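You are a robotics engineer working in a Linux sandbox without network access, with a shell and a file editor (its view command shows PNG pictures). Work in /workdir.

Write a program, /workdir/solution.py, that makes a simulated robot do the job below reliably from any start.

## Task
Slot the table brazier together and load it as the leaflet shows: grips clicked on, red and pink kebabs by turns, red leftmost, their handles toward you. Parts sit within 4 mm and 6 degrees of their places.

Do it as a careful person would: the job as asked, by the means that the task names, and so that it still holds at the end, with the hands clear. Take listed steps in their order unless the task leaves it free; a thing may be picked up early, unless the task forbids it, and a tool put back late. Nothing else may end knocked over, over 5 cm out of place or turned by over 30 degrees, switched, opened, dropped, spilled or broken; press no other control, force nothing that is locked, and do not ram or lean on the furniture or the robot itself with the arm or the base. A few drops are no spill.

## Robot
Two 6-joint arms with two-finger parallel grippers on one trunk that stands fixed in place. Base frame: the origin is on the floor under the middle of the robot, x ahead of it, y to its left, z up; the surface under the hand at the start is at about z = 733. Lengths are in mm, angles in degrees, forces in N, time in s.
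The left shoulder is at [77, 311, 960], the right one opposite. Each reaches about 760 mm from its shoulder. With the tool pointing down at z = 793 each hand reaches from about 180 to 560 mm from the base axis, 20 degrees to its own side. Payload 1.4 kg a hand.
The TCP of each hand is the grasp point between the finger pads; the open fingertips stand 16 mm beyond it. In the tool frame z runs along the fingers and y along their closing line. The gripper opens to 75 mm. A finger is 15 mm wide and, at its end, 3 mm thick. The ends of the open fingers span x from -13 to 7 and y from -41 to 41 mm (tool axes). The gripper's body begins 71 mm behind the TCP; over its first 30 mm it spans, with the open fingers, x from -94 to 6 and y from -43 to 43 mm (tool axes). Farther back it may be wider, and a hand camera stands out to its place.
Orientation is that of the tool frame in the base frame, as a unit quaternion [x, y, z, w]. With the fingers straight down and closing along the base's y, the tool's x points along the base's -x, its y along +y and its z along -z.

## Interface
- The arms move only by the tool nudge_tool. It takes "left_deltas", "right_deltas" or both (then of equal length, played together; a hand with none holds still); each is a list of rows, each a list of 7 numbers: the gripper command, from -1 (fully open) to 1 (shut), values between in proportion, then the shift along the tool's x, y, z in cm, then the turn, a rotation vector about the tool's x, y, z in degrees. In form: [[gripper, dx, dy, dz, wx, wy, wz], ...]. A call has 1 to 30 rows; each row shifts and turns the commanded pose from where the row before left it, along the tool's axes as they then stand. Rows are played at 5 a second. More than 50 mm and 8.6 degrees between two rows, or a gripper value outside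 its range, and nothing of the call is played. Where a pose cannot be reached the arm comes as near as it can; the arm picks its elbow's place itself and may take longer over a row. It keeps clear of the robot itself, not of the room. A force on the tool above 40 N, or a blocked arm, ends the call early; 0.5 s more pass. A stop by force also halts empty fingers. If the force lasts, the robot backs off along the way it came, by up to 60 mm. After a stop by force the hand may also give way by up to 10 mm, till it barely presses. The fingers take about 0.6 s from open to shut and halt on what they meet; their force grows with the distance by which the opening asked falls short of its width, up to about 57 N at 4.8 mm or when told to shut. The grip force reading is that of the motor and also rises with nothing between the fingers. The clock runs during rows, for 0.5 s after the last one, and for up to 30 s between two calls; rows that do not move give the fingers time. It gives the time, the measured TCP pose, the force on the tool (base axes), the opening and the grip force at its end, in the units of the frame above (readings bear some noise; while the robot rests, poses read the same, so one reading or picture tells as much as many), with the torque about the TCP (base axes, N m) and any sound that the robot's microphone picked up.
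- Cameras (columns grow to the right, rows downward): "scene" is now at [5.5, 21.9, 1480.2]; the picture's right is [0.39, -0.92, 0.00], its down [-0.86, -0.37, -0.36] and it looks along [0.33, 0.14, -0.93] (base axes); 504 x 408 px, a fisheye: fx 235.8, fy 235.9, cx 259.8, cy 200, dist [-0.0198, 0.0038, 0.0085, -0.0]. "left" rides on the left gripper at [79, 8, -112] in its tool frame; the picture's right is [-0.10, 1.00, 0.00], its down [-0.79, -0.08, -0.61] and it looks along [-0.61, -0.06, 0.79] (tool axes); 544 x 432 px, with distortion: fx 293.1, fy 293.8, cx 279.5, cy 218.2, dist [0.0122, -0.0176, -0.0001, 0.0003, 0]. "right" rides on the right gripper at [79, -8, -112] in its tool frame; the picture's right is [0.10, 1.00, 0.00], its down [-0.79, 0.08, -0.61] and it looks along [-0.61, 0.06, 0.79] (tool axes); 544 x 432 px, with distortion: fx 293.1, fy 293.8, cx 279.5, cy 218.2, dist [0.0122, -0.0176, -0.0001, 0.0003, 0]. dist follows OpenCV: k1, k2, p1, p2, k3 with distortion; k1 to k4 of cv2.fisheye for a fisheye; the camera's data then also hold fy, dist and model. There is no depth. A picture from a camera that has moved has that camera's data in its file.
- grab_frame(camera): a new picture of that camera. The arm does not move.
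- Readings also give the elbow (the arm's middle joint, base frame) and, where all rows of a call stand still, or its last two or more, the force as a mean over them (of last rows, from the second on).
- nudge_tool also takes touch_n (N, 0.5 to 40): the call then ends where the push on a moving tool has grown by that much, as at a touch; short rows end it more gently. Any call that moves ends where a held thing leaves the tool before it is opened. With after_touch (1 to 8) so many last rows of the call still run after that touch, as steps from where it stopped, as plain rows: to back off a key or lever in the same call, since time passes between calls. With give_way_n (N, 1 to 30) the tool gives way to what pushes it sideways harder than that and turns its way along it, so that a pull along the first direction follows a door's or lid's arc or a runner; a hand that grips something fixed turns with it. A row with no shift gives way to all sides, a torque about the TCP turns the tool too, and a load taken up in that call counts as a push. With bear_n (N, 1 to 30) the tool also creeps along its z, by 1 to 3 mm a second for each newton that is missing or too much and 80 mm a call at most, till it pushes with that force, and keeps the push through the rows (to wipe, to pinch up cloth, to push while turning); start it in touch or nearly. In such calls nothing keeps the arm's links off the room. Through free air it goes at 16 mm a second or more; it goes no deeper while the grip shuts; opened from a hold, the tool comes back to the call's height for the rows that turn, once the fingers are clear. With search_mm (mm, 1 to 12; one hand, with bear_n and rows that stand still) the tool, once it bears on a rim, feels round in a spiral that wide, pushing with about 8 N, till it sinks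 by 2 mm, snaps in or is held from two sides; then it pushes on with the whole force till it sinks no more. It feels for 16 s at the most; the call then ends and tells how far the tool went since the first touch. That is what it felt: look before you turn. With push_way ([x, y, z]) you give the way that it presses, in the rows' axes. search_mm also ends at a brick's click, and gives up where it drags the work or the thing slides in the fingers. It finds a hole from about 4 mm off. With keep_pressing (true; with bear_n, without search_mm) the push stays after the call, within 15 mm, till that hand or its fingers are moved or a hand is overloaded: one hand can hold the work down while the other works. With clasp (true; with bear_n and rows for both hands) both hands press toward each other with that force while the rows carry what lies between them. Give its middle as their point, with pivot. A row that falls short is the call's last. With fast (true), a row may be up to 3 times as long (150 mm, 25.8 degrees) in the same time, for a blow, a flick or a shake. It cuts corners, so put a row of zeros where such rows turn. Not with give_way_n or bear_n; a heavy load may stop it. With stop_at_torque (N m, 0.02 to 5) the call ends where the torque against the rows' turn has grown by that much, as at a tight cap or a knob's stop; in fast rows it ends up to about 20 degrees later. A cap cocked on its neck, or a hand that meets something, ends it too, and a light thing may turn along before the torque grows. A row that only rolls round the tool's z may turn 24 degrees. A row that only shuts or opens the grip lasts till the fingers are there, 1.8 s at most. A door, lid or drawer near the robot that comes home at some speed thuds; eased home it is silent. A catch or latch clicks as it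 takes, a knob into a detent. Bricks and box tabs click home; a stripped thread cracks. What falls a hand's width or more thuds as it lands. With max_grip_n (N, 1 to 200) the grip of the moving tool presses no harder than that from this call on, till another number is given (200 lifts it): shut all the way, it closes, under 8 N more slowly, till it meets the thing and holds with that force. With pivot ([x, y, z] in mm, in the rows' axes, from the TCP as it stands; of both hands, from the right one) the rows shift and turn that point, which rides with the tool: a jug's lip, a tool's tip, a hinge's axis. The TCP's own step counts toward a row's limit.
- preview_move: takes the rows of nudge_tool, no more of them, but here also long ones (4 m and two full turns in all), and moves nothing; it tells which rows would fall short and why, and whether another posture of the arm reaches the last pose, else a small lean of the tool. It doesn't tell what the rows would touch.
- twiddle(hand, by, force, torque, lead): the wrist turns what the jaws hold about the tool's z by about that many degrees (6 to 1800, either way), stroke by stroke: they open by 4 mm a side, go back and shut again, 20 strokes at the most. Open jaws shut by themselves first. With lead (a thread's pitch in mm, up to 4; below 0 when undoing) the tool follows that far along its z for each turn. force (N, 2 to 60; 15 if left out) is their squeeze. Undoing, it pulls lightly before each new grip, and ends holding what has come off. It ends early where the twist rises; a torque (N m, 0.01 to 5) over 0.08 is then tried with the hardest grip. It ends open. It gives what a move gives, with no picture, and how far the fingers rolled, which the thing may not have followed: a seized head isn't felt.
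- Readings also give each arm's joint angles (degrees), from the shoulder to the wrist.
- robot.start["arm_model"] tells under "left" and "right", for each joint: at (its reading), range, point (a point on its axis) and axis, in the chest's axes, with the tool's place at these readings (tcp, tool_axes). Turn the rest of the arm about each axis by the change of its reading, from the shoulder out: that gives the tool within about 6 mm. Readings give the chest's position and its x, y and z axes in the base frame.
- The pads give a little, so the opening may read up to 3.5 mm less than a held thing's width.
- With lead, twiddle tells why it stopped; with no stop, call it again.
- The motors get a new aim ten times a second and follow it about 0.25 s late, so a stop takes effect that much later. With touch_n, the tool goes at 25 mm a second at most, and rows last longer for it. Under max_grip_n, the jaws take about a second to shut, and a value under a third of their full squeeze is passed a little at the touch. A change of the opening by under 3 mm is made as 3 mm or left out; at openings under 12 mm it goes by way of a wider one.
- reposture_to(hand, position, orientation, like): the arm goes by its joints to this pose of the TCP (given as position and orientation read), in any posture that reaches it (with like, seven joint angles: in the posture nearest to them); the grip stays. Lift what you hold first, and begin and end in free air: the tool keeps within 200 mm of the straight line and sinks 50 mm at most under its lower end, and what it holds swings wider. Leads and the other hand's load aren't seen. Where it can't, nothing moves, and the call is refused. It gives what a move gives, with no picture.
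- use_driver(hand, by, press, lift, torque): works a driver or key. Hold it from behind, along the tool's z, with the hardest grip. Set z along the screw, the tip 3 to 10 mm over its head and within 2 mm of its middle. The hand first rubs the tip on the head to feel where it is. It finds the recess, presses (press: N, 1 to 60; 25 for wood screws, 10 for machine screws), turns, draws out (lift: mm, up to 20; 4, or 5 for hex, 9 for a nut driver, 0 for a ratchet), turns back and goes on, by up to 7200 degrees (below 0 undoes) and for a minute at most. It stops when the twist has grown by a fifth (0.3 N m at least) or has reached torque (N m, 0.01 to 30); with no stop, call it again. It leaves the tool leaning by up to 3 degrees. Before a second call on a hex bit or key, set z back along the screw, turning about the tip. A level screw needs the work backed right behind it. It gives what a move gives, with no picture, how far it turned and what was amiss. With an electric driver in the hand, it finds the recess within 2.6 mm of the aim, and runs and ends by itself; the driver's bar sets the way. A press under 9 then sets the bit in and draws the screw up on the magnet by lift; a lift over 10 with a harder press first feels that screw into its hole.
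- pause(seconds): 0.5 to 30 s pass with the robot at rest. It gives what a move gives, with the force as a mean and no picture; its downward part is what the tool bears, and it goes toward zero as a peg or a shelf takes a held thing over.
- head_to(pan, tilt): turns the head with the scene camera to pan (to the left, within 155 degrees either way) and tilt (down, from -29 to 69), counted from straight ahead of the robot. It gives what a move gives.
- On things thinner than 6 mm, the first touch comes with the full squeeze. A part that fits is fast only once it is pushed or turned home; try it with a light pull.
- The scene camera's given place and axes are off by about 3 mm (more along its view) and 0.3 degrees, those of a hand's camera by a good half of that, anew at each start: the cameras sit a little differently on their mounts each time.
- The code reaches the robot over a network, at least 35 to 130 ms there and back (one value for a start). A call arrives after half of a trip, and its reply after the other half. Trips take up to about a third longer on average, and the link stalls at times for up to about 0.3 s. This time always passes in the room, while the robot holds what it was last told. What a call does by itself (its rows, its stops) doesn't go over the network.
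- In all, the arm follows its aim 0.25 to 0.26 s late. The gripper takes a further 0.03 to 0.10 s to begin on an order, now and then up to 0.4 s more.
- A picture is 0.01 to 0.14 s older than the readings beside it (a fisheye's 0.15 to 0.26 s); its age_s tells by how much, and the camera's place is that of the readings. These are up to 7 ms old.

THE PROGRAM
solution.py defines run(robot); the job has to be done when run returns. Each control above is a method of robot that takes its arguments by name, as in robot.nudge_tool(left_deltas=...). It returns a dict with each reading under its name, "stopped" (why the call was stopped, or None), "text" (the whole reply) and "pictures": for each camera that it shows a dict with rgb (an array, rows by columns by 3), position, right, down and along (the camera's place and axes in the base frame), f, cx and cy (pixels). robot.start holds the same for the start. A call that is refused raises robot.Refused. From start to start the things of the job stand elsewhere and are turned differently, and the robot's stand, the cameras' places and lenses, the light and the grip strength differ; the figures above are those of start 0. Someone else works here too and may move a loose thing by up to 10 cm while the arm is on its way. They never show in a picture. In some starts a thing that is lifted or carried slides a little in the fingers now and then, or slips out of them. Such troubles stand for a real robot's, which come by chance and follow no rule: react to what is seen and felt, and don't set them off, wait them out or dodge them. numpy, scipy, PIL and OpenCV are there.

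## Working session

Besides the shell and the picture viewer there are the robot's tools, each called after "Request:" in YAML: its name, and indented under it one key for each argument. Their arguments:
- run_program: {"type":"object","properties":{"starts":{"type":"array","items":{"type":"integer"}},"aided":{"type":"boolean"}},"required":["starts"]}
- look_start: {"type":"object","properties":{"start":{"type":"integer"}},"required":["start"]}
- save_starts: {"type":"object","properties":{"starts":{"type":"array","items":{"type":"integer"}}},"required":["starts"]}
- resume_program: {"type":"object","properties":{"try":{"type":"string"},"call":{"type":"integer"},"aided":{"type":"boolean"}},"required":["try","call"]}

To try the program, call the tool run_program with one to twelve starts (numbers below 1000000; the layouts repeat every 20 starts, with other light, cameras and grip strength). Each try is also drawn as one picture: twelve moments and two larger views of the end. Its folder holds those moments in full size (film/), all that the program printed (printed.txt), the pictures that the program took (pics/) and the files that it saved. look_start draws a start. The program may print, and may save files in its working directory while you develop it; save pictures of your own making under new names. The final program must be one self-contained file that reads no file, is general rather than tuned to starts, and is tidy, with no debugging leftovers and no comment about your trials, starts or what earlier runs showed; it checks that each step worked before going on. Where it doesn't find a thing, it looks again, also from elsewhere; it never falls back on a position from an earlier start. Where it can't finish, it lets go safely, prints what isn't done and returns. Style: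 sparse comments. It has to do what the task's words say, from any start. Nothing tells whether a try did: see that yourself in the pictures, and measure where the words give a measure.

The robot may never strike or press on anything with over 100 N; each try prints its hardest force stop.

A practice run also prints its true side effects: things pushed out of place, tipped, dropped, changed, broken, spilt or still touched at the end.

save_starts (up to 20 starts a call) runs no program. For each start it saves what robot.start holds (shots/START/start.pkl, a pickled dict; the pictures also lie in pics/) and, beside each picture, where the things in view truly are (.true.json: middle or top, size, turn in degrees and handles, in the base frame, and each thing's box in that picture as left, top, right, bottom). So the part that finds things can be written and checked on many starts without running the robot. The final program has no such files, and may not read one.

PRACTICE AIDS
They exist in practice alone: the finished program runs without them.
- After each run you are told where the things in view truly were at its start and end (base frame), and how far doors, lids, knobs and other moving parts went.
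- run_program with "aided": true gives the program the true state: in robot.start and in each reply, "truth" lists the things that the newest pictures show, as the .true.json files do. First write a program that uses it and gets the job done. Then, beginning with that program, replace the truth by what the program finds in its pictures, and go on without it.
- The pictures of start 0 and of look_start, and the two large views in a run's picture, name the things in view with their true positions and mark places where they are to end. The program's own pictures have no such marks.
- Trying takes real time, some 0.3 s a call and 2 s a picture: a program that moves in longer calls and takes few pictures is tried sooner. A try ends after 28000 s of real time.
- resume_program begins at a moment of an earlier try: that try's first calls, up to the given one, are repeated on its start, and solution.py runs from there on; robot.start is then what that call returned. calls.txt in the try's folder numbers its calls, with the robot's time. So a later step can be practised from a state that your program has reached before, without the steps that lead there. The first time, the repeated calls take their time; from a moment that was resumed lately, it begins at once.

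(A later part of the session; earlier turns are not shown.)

View /workdir/v/o.png

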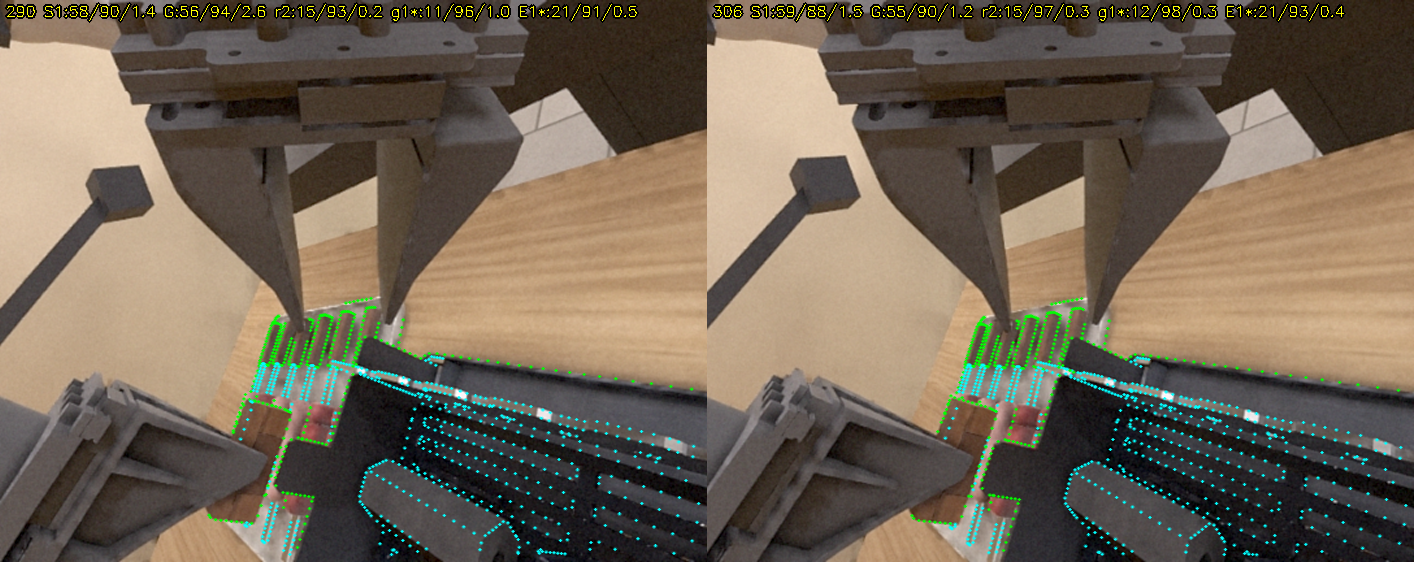

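```bash
cd /workdir; wc -l src/*.py
```

```text
   160 src/a_geometry.py
   248 src/b_shapes.py
   175 src/c_belief.py
   252 src/d_vision.py
   292 src/e_search.py
   293 src/f_motion.py
   226 src/g_looking.py
   152 src/h_grasps.py
   233 src/i_handling.py
   426 src/j_job.py
  2457 total
```

```bash
cd /workdir; cat src/f_motion.py
```

```text
from e_search import *  # DEV


# ---------------------------------------------------------------- motion

class Setback(Exception):
    """A step did not work out; the job looks again and retries."""


class Lost(Setback):
    """A thing is not where it was believed to be."""

    def __init__(self, name):
        super().__init__(f"lost sight of {name}")
        self.name = name


PARKED = dict(left=np.array([56.0, -25, 28, 80, 0, 0]), right=np.array([-42.0, -25, 28, 80, 0, 0]))
JOINT_FRICTION = np.array([0.03, 0.24, 0.08, 0.22, 0.24, 0.26])
JOINT_GIVE = np.array([0.17, 0.17, 0.17, 4.0, 4.0, 4.0])


def inside(shape, points, reach=60.0):
    """Distance of points from a shape, both in its frame; exact only below `reach`."""
    flat = points.reshape(-1, 3).astype(np.float32)
    out = np.full(len(flat), reach, np.float32)
    near = np.flatnonzero(((flat > shape.corners.min(0) - reach) & (flat < shape.corners.max(0) + reach)).all(1))
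    if len(near):
        planes, ends, flat = shape.planes.astype(np.float32), np.cumsum(shape.counts), flat[near].T
        heights = [(planes[a:b, :3] @ flat + planes[a:b, 3:]).max(0) for a, b in zip(ends - shape.counts, ends)]
        out[near] = np.minimum(np.min(heights, 0), reach)
    return out.reshape(points.shape[:-1])


def distance_to(belief, names, points, reach=60.0):
    flat = points.reshape(-1, 3).astype(np.float32)
    low, high, out = flat.min(0), flat.max(0), np.full(len(flat), reach, np.float32)
    for name in names:
        T, s = belief.pose(name), belief.shape(name)
        middle = carry(T, [s.middle])[0]
        if norm(middle - np.clip(middle, low, high)) < s.radius + reach:
            T = inv(T).astype(np.float32)
            out = np.minimum(out, inside(s, flat @ T[:3, :3].T + T[:3, 3], reach))
    return out.reshape(points.shape[:-1])


def body_room(points):
    """Distance of points from the robot's trunk, deck and shoulders, less the margin that the arms keep."""
    x, y, z = np.moveaxis(points, -1, 0)
    deck = np.max([x - DECK[0] - 12, np.abs(y) - DECK[1] - 12, z - DECK[2] + 8], 0)
    return np.min([np.hypot(x + 10, y) - 90, deck, np.maximum(np.hypot(x - 75, np.abs(y) - 300) - 54, z - 1000)], 0)


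def clearance(belief, hand, tools, opening=None, ignore=(), loads=None, reach=40.0, sink=0.0):
    """Least distance of the hand, its arm and what it holds from everything else, for each tool pose."""
    if loads is None:
        loads = {name: belief.relative(name, hand)[0] for name in belief.held(hand)}
    shape = hand_shape(hand, round(belief.opening[hand] if opening is None else opening))
    skin = np.vstack([shape.skin] + [carry(T, belief.shape(name).skin) for name, T in loads.items()])
    points = carry(tools, skin)
    names = [n for n in list(belief.things) + [OTHER[hand]] if n not in ignore and n not in loads]
    sparse, own = points[..., ::5, :], arm_spheres(hand, tools)
    as_read = carry(forward(hand, belief.solve(hand, tools)[0]), np.vstack([shape.corners, skin[::7]]))
    gaps = [distance_to(belief, names, points, reach), points[..., 2] - belief.floor + sink * (skin[:, 2] > -20),
            body_room(as_read), body_room(own[..., 6:, :]) - ARM_RADII[6:] + 10,
            sparse[..., 1] - belief.fence[0], belief.fence[1] - sparse[..., 1], own[..., 1] - ARM_RADII - belief.fence[0],
            distance_to(belief, names, own, reach + 55) - ARM_RADII, own[..., 2] - ARM_RADII - TABLE,
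            norm(sparse[..., None, :] - own[..., None, :2, :]).min(-1) - 35]
    if reach < 20:
        theirs = np.vstack([carry(belief.pose(name), belief.shape(name).skin) for name in names])
        theirs = theirs[norm(theirs[:, None] - tools[..., :3, 3].reshape(-1, 3)[::7]).min(1) < 200]
        gaps += [inside(shape, carry(inv(tools), theirs), reach)] * (len(theirs) > 0)
    if OTHER[hand] not in ignore:
        other = arm_spheres(OTHER[hand], belief.pose(OTHER[hand]))
        gaps += [(norm(sparse[..., None, :] - other) - ARM_RADII).min(-1),
                 (norm(own[..., None, :] - other) - ARM_RADII - ARM_RADII[:, None]).min(-1)]
    return np.min([g.min(-1) for g in gaps], 0)


def effort(hand, a, b):
    """Roughly the seconds that a move between two sets of joint angles takes."""
    A, B = forward(hand, a), forward(hand, b)
    return np.maximum(norm(A[..., :3, 3] - B[..., :3, 3]) / 200, norm(a - b) / 45)


def plan_path(belief, hand, goal, margin=22.0):
    """Motor angles from here to the goal by a lazy roadmap search, or None."""
    start = belief.joints[hand]
    ends = belief.true_tool(hand, np.array([start, goal]))
    room = clearance(belief, hand, ends)

    def free(joints):
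        tools = belief.true_tool(hand, joints)
        away = norm(tools[:, None, :3, 3] - ends[:, :3, 3])
        needed = np.minimum(margin, (room - 2.5 + 0.12 * away).min(1))
        return clearance(belief, hand, tools, reach=margin + 5) >= needed

    def joined(a, b):
        path = np.linspace(a, b, int(effort(hand, a, b) * 12) + 3)[1:-1]
        return free(path[::3]).all() and free(path).all()

    if joined(start, goal):
        return [goal]
    rng = np.random.default_rng(1)
    for count in (60, 250):
        share = np.r_[np.zeros(4), np.ones(4), np.clip(rng.uniform(-0.2, 1.2, count), 0, 1)]
        offsets = np.c_[rng.normal(-20, 50, count), rng.normal(0, 50, count), rng.uniform(0, 220, count)]
        offsets = np.vstack([np.outer([30, 60, 100, 150] * 2, UP), offsets])
        tilts = np.vstack([np.zeros((8, 6)), np.c_[np.zeros((count, 3)), rng.normal(0, count / 15 + 8, (count, 3))]])
        tools = shift(*offsets.T) @ belief.true_tool(hand, start + share[:, None] * (goal - start)) @ from_vector(tilts)
        nodes, spare = belief.solve(hand, tools)
        nodes = nodes[spare > 2]
        nodes = np.vstack([start, goal, nodes[free(nodes)] if len(nodes) else nodes])
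        cost = effort(hand, nodes[:, None], nodes[None]) + 0.3
        cost[0, 1] = cost[1, 0] = np.inf
        checked = set()
        while len(checked) < 150:
            length, before = dijkstra(np.where(np.isfinite(cost), cost, 0), indices=1, return_predecessors=True)
            if not np.isfinite(length[0]):
                break
            route = [0]
            while route[-1] != 1:
                route.append(before[route[-1]])
            for i, j in zip(route, route[1:]):
                if (i, j) not in checked:
                    checked.add((i, j))
                    if not joined(nodes[i], nodes[j]):
                        cost[i, j] = cost[j, i] = np.inf
                        break
            else:
                return list(nodes[route[1:]])
    return None


class Rig:
    """The robot's arms and cameras, tied to the belief."""

    def __init__(self, robot):
        self.robot, self.belief, self.heard = robot, Belief(), ""
        self.tool, self.lens, self.aim, self.command, self.drag, self.trim, self.asked = ({} for _ in range(7))
        self.take(robot.start)
        for camera, picture in robot.start["pictures"].items():
            self.mount(camera, picture)
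        for hand in HANDS:
            self.aim[hand] = self.command[hand] = self.belief.joints[hand]
            self.drag[hand], self.trim[hand], self.asked[hand] = np.zeros(6), np.zeros(6), 75.0

    def take(self, reply):
        self.reply = reply
        self.heard += str(reply.get("heard") or "")
        for hand in HANDS:
            T = shift(*reply[hand + "_position"])
            T[:3, :3] = Rotation.from_quat(reply[hand + "_orientation"]).as_matrix()
            self.tool[hand] = T
            self.belief.read(hand, T, reply[hand + "_grip_width"])
        return reply

    def mount(self, camera, picture):
        C = frame(picture["right"], picture["down"], picture["along"], picture["position"])
        C[:3, :3] = Rotation.from_matrix(C[:3, :3]).as_matrix()
        if camera in HANDS:
            C = inv(self.tool[camera]) @ C
            if norm(C[:3, 3] - CAMERA_PLACE[camera]) < 4:
                C[:3, 3] = CAMERA_PLACE[camera]
        self.belief.mounts[camera], self.lens[camera] = C, View(camera, picture)

    def picture(self, camera):
        picture = self.robot.grab_frame(camera=camera)["pictures"][camera]
        if camera not in HANDS:
            self.mount(camera, picture)
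        return View(camera, picture)

    def play(self, hand, commands, **options):
        """Sends the steps between commanded motor angles as rows. Returns why the move was stopped, or None."""
        far, angle = gap(forward(hand, commands[:-1]), forward(hand, commands[1:]))
        counts = np.maximum(far / 47, angle / 8).astype(int) + 1
        pieces = [np.linspace(a, b, n, False) for a, b, n in zip(commands, commands[1:], counts)]
        poses = forward(hand, np.vstack(pieces + [commands[-1]]))
        steps = to_vector(inv(poses[:-1]) @ poses[1:]) * (0.1, 0.1, 0.1, 1, 1, 1)
        rows = np.c_[np.full(len(steps), 1 - self.asked[hand] / 37.5), steps].tolist()
        for k in range(0, len(rows), 30):
            try:
                reply = self.take(self.robot.nudge_tool(**{hand + "_deltas": rows[k:k + 30]}, **options))
                stopped = reply["stopped"] or "out of reach" * ("out of reach" in reply["text"])
            except self.robot.Refused:
                stopped = "refused"
            if stopped:
                self.take_over(hand)
                return stopped
        return None

    def take_over(self, hand):
        """Goes on from where the robot itself has left the hand."""
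        self.aim[hand] = self.belief.joints[hand]
        self.command[hand] = self.aim[hand] + self.lead(hand, self.aim[hand]) + self.drag[hand]

    def feel(self, hand, radius, force):
        """Lets the hand press down and feel round till what it holds sinks into an opening."""
        way = -self.tool[hand][2, :3]
        self.play(hand, np.zeros((4, 6)), bear_n=force, search_mm=radius, push_way=way.tolist())
        self.take_over(hand)

    def lead(self, hand, joints):
        """What the command needs beyond the motor angles to bear the load."""
        return self.trim[hand] - JOINT_GIVE * self.belief.torques(hand, joints, links=False)

    def follow(self, hand, path, speed=220.0, contact=False, **options):
        """Moves through motor angles, leading each joint by its friction. In contact the lag is kept."""
        knots = [self.aim[hand]] + list(path)
        dense = np.vstack([np.linspace(a, b, 30)[k > 0:] for k, (a, b) in enumerate(zip(knots, knots[1:]))])
        tools = forward(hand, dense)
        far, angle = gap(tools[:-1], tools[1:])
        rows = np.r_[0, np.cumsum(np.maximum(far / (speed / 5), angle / min(7.0, speed / 15)) + 1e-6)]
        steps = np.ones(int(rows[-1]) + 1)
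        if len(steps) > 2:
            steps = np.r_[0.5, steps, 0.4]
        marks = np.r_[0, np.cumsum(steps), steps.sum()] * rows[-1] / steps.sum()
        joints = np.column_stack([np.interp(marks, rows, column) for column in dense.T])
        drags = [self.drag[hand]]
        for step in np.diff(joints, axis=0):
            drags.append(np.clip(drags[-1] + 4 * step, -JOINT_FRICTION, JOINT_FRICTION))
        commands = joints + drags + self.lead(hand, joints)
        commands[0] = self.command[hand]
        commands[1:] = np.clip(commands[1:], *LIMITS)
        self.aim[hand], self.drag[hand], self.command[hand] = joints[-1], drags[-1], commands[-1]
        stopped = self.play(hand, commands, **options)
        if not contact and not stopped:
            miss = 0.75 * (self.aim[hand] - self.belief.joints[hand])
            self.aim[hand] = self.aim[hand] - miss
            if self.belief.held(hand):
                self.trim[hand] = self.trim[hand] + miss
            else:
                self.command[hand] = self.command[hand] - miss
        return stopped

    def relax(self, hand):
        """Ends all pushing and bearing, so that the hand stays put when it lets go."""
        self.aim[hand], self.trim[hand], self.drag[hand] = self.belief.joints[hand], np.zeros(6), np.zeros(6)
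        self.play(hand, np.linspace(self.command[hand], self.aim[hand], 4))
        self.command[hand] = self.aim[hand]

    def lag(self, hand):
        """How far the tool stands from where it was sent."""
        return self.tool[hand][:3, 3] - forward(hand, self.aim[hand])[:3, 3]

    def settle(self, hand, T, within=1.2, tries=3):
        """Takes out what the soft joints leave between the tool and T."""
        for _ in range(tries):
            A = self.belief.pose(hand)
            if max(norm((A - T)[:3, 3] * (1, 1, 0.5)), 2 * gap(A, T)[1]) < within:
                break
            if self.follow(hand, [self.belief.solve(hand, T)[0]], 60):
                raise Setback("the hand met something")

    def travel(self, hand, goal, margin=22.0):
        """Free move around everything, to motor angles."""
        if norm(goal - self.belief.joints[hand]) < 0.3:
            return
        path = plan_path(self.belief, hand, goal, margin)
        if path is None:
            raise Setback("no way there")
        if self.follow(hand, path, 150 if self.belief.held(hand) else 220):
            raise Setback("the move was stopped")
        if gap(self.tool[hand], forward(hand, goal))[0] > 20:
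            raise Setback("the arm fell short")

    def go(self, hand, T, margin=22.0):
        goal, spare = self.belief.solve(hand, T)
        if spare < 0:
            raise Setback("out of reach")
        self.travel(hand, goal, margin)

    def park(self, hand):
        if norm(PARKED[hand] - self.belief.joints[hand]) > 4:
            self.travel(hand, PARKED[hand])

    def glide(self, hand, T, speed=80.0, within=None, **options):
        """Straight move. Returns why it was stopped, or None."""
        A = self.belief.true_tool(hand, self.aim[hand])
        step = to_vector(inv(A) @ T)
        shares = np.linspace(0, 1, int(norm(step[:3]) / 15 + norm(step[3:]) / 6) + 2)[1:]
        path, spare = self.belief.solve(hand, A @ from_vector(shares[:, None] * step))
        if spare.min() < -1.5:
            raise Setback("out of reach")
        stopped = self.follow(hand, path, speed, **options)
        if within and not stopped:
            self.settle(hand, T, within)
        return stopped

    def jaws(self, hand, opening, force=200):
        self.asked[hand] = float(np.clip(opening, 0, 75))
        self.play(hand, np.zeros((2, 6)), max_grip_n=force)
        return self.belief.opening[hand]
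```

```bash
cd /workdir; cat src/i_handling.py
```

```text
from h_grasps import *  # DEV


# ---------------------------------------------------------------- handling

def shows(found):
    return found.ok and found.seen > 5


class Handler(Finder):
    """Picks things up, passes them from hand to hand and puts them down."""

    def __init__(self, robot):
        super().__init__(robot)
        self.grasp, self.origin, self.placed = {}, {}, {}

    def confirm(self, name, *cameras):
        """Makes sure by the first camera that shows it well that the thing is where it is believed to be."""
        if not any(shows(self.observe(camera, [name])[name]) for camera in cameras):
            raise Lost(name)

    def close_on(self, hand, name, g):
        B = self.belief
        width = self.jaws(hand, 0, g.force)
        note("closed", width, to_vector(B.relative(name, hand, g.pose)[0]))  # DEV
        if not max(g.width - 6, 1) < width < g.width + (13 if g.style in ("ledge", "askew") else 4):
            self.jaws(hand, g.opening, g.force)
            return False
        B.attach(name, hand)
        self.grasp[hand] = g
        if g.style in ("ledge", "askew"):
            B.put(name, "end_plate", inv(g.held), [0.01] * 6, hand)
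            B.loosen(name, [3, 0.5, 2.5, 3, 4, 1], B.pose(hand))
        else:
            B.loosen(name, [0.7, 4, 0.7, 4, 1, 4], B.pose(hand))
            B.constrain(name, hand, np.eye(4), [99, 0.3, 99, 3 if g.style == "edge" else 0.4, 99, 0.6], g.pose)
        return True

    def let_go(self, hand, name, parent=None):
        self.belief.attach(name, parent)
        self.relax(hand)
        self.jaws(hand, self.grasp[hand].opening, self.grasp[hand].force)

    def seize(self, hand, name, g):
        """Looks at the thing from above, goes down and shuts the fingers on it."""
        B = self.belief

        def over(height):
            return shift(z=height) @ B.pose(name) @ g.pose

        high = headroom(B, name, B.pose(name), over(0))
        self.park(OTHER[hand])
        self.jaws(hand, g.opening)
        for _ in range(3):
            self.go(hand, over(high))
            self.confirm(name, hand)
            if gap(B.pose(hand), over(high))[0] < 8:
                break
        self.settle(hand, over(high), 2)
        self.glide(hand, over(min(12, high / 2)), 70, within=1.5)
        self.glide(hand, over(0) @ shift(z=g.push), 40, contact=True)
        note("at grasp", self.lag(hand))  # DEV
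        if gap(B.pose(hand), over(0))[0] > 6 + g.push or not self.close_on(hand, name, g):
            self.glide(hand, shift(z=high) @ B.pose(hand))
            raise Setback(f"missed {name}")

    def pick(self, hand, name, g):
        B = self.belief
        self.seize(hand, name, g)
        T, self.origin[name] = B.pose(hand), B.pose(name)
        if self.glide(hand, shift(z=max(headroom(B, name, B.pose(name), T), g.lift)) @ T, 50):
            raise Setback(f"{name} did not come along")
        self.confirm(name, hand, "scene")
        note("in hand", B.opening[hand], to_vector(B.relative(name, hand, g.held)[0]))  # DEV

    def meeting(self, giver, name, choices, costs):
        """A pose in the air at which the other hand can take the thing, and its grasp there; or None."""
        B, taker = self.belief, OTHER[giver]
        local = B.relative(name, giver)[0]
        costs = taking_costs(giver, self.grasp[giver], local, choices, costs)
        usable = [k for k in np.argsort(costs)[:24] if np.isfinite(costs[k])]
        joints = self.rng.uniform((-70, 0, 0, -20, -70, -110), (10, 0, 0, 100, 70, 110), (1500, 6))
        tools = forward(giver, joints * (SIDE[giver], 1, 1, 1, 1, 1))
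        tools[:, :3, 3] = self.rng.uniform((320, -90, 920), (470, 130, 1030), (len(tools), 3))
        spare = B.solve(giver, tools @ shift(z=-40))[1]
        spare = np.minimum(spare, B.solve(giver, tools)[1])
        tools, spare = tools[spare > 8], spare[spare > 8]
        taking = tools[:, None] @ local @ choices.pose[usable]
        spare = np.minimum(spare[:, None], np.minimum(B.solve(taker, taking)[1], B.solve(taker, taking @ shift(z=-55))[1]))
        cost = np.where(spare > 8, 40 / spare, np.inf) + costs[usable]
        cost += 1.5 * (tools[:, None, 2, 2] + taking[..., 2, 2])
        before = dict(B.joints)
        try:
            for i, k in zip(*np.unravel_index(np.argsort(cost, None)[:80], cost.shape)):
                g = choices[usable[k]]
                B.joints[giver] = B.solve(giver, tools[i])[0]
                both = np.array([taking[i, k], taking[i, k] @ shift(z=-55)])
                if (np.isfinite(cost[i, k]) and clearance(B, giver, tools[i], ignore=[taker]) > 25
                        and clearance(B, taker, both, g.opening, [name, giver]).min() > 25
                        and clearance(B, taker, both, g.opening, [name]).min() > 6):
                    return tools[i], g
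        finally:
            B.joints.update(before)
        return None

    def hand_over(self, giver, name, T, g):
        B, taker = self.belief, OTHER[giver]

        def before(distance):
            return B.pose(name) @ g.pose @ shift(z=-distance)

        self.park(taker)
        self.go(giver, T)
        self.confirm(name, giver, "scene")
        self.jaws(taker, g.opening)
        self.go(taker, before(55))
        self.confirm(name, taker, giver)
        self.glide(taker, before(42), 60, within=2)
        self.observe(taker, [name])
        self.settle(taker, before(42), 2)
        self.glide(taker, before(0), 50, contact=True)
        note("taking", self.lag(taker))  # DEV
        if not self.close_on(taker, name, g):
            self.glide(taker, B.pose(taker) @ shift(z=-55))
            raise Setback(f"missed {name}")
        self.follow(taker, [B.joints[taker]], contact=True)
        self.relax(giver)
        self.jaws(giver, self.grasp[giver].opening)
        self.glide(giver, B.pose(giver) @ shift(z=-40))
        self.park(giver)
        self.confirm(name, taker, "scene")

    def press(self, hand):
        """Pushes straight down, harder and harder, till a snap has been heard."""
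        for force in (6, 12, 18, 24, 29, 33):
            if "snap" in self.heard or self.bear(hand, force):
                break
        if self.belief.pressing[hand]:
            self.bear(hand, 0.0)
        return "snap" in self.heard

    def bear(self, hand, force):
        self.belief.pressing[hand] = force
        note("press", force, to_vector(self.belief.pose(hand)), self.lag(hand), self.reply[hand + "_wrist_force"])  # DEV
        return self.follow(hand, [self.aim[hand]], contact=True)

    def lower(self, hand, name, T):
        """Sets the held thing down at T, outside the brazier."""
        B = self.belief

        def over(height):
            return shift(z=height) @ T @ inv(B.relative(name, hand)[0])

        self.park(OTHER[hand])
        self.go(hand, over(50))
        self.observe(hand, [name])
        self.glide(hand, over(10), 60, within=2)
        self.glide(hand, over(-1), 40, contact=True)
        if (B.pose(name) - T)[2, 3] > 4:
            raise Setback(f"{name} does not reach the table")
        self.let_go(hand, name)
        enter(B, name, B.things[name].kind, settled(B.shape(name), T), 3)
        self.glide(hand, shift(z=60) @ B.pose(hand))
        self.confirm(name, hand, "scene")

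    def misfit(self, name, place):
        return to_vector(inv(place.pose) @ self.belief.relative(name, place.on)[0])

    def compare(self, name, other, cameras):
        """Measures where the held thing is against another, in pictures from several sides."""
        views, fits = [], []
        for camera in cameras:
            fits.append(self.observe(camera, [name, other])[name])
            for view in views * fits[-1].moved:
                fit(self.belief, view, [name])
            views.append(self.view)
        if not any(map(shows, fits)):
            raise Lost(name)

    def put(self, hand, name, place):
        """Lowers the held thing into its place and lets go."""
        B, helper, stage = self.belief, OTHER[hand], place.stage
        focus, cameras = [name, place.on], [hand]

        def over(height):
            return shift(z=height) @ B.pose(place.on) @ place.pose @ inv(B.relative(name, hand)[0])

        def sink(height):
            """Goes down and, if a tight part catches, feels for its opening. Returns whether it got in."""
            limit = max(height, stage.snap) + 4.5
            self.glide(hand, over(height), 40, contact=True)
            note("down", height, self.misfit(name, place), self.lag(hand))  # DEV
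            if self.misfit(name, place)[2] > limit and stage.play[0] < 2:
                self.feel(hand, 5, 10)
                note("felt", self.misfit(name, place), self.reply["text"][:230])  # DEV
            return self.misfit(name, place)[2] < limit

        self.park(helper)
        self.go(hand, over(stage.rise))
        if place.on != "base":
            B.loosen(place.on, [0.2, 0.2, 0.2, 0.7, 0.1, 0.1])
        support = self.observe(hand, focus)[place.on]
        if support.seen > 8 and not support.ok:
            self.confirm("base", "scene")
        self.settle(hand, over(stage.rise), 3)
        B.loosen(name, [1, 0.2, 1, 0.2, 1, 0.2], B.pose(hand))
        mouth = carry(B.pose(place.on) @ place.pose, [(0, 0, stage.entry)])
        if self.aim_camera(helper, mouth, focus, B.relative(name, place.on)[1], (190, 320), 45):
            cameras.append(helper)
        for _ in range(3):
            self.glide(hand, over(stage.entry + 8), 60, within=2)
            note("blind", self.misfit(name, place))  # DEV
            self.compare(name, place.on, cameras)
            note("mouth", self.misfit(name, place), B.spread(name, place.on))  # DEV
            self.settle(hand, over(stage.entry + 8))
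            self.heard = ""
            if stage.entry > 10 and not sink(stage.entry - 10):
                continue
            if stage.play[1] > 2:
                self.glide(hand, over(8), 50, within=1)
            if "snap" in self.heard or sink(-3) and (not stage.snap or self.press(hand)):
                break
        else:
            self.glide(hand, over(stage.rise))
            raise Setback(f"{name} does not go in")
        self.let_go(hand, name, "base")
        self.placed[name] = place
        B.loosen(name, [1, 1, 2, 2, 2, 1])
        B.constrain(name, place.on, place.pose, stage.play)
        rise = max(headroom(B, name, B.pose(name), B.pose(hand)) + 10, stage.rise / 2)
        self.glide(hand, shift(z=rise) @ B.pose(hand), 70)
        self.confirm(name, *cameras[::-1], "scene")
        note("placed", self.misfit(name, place))  # DEV
```

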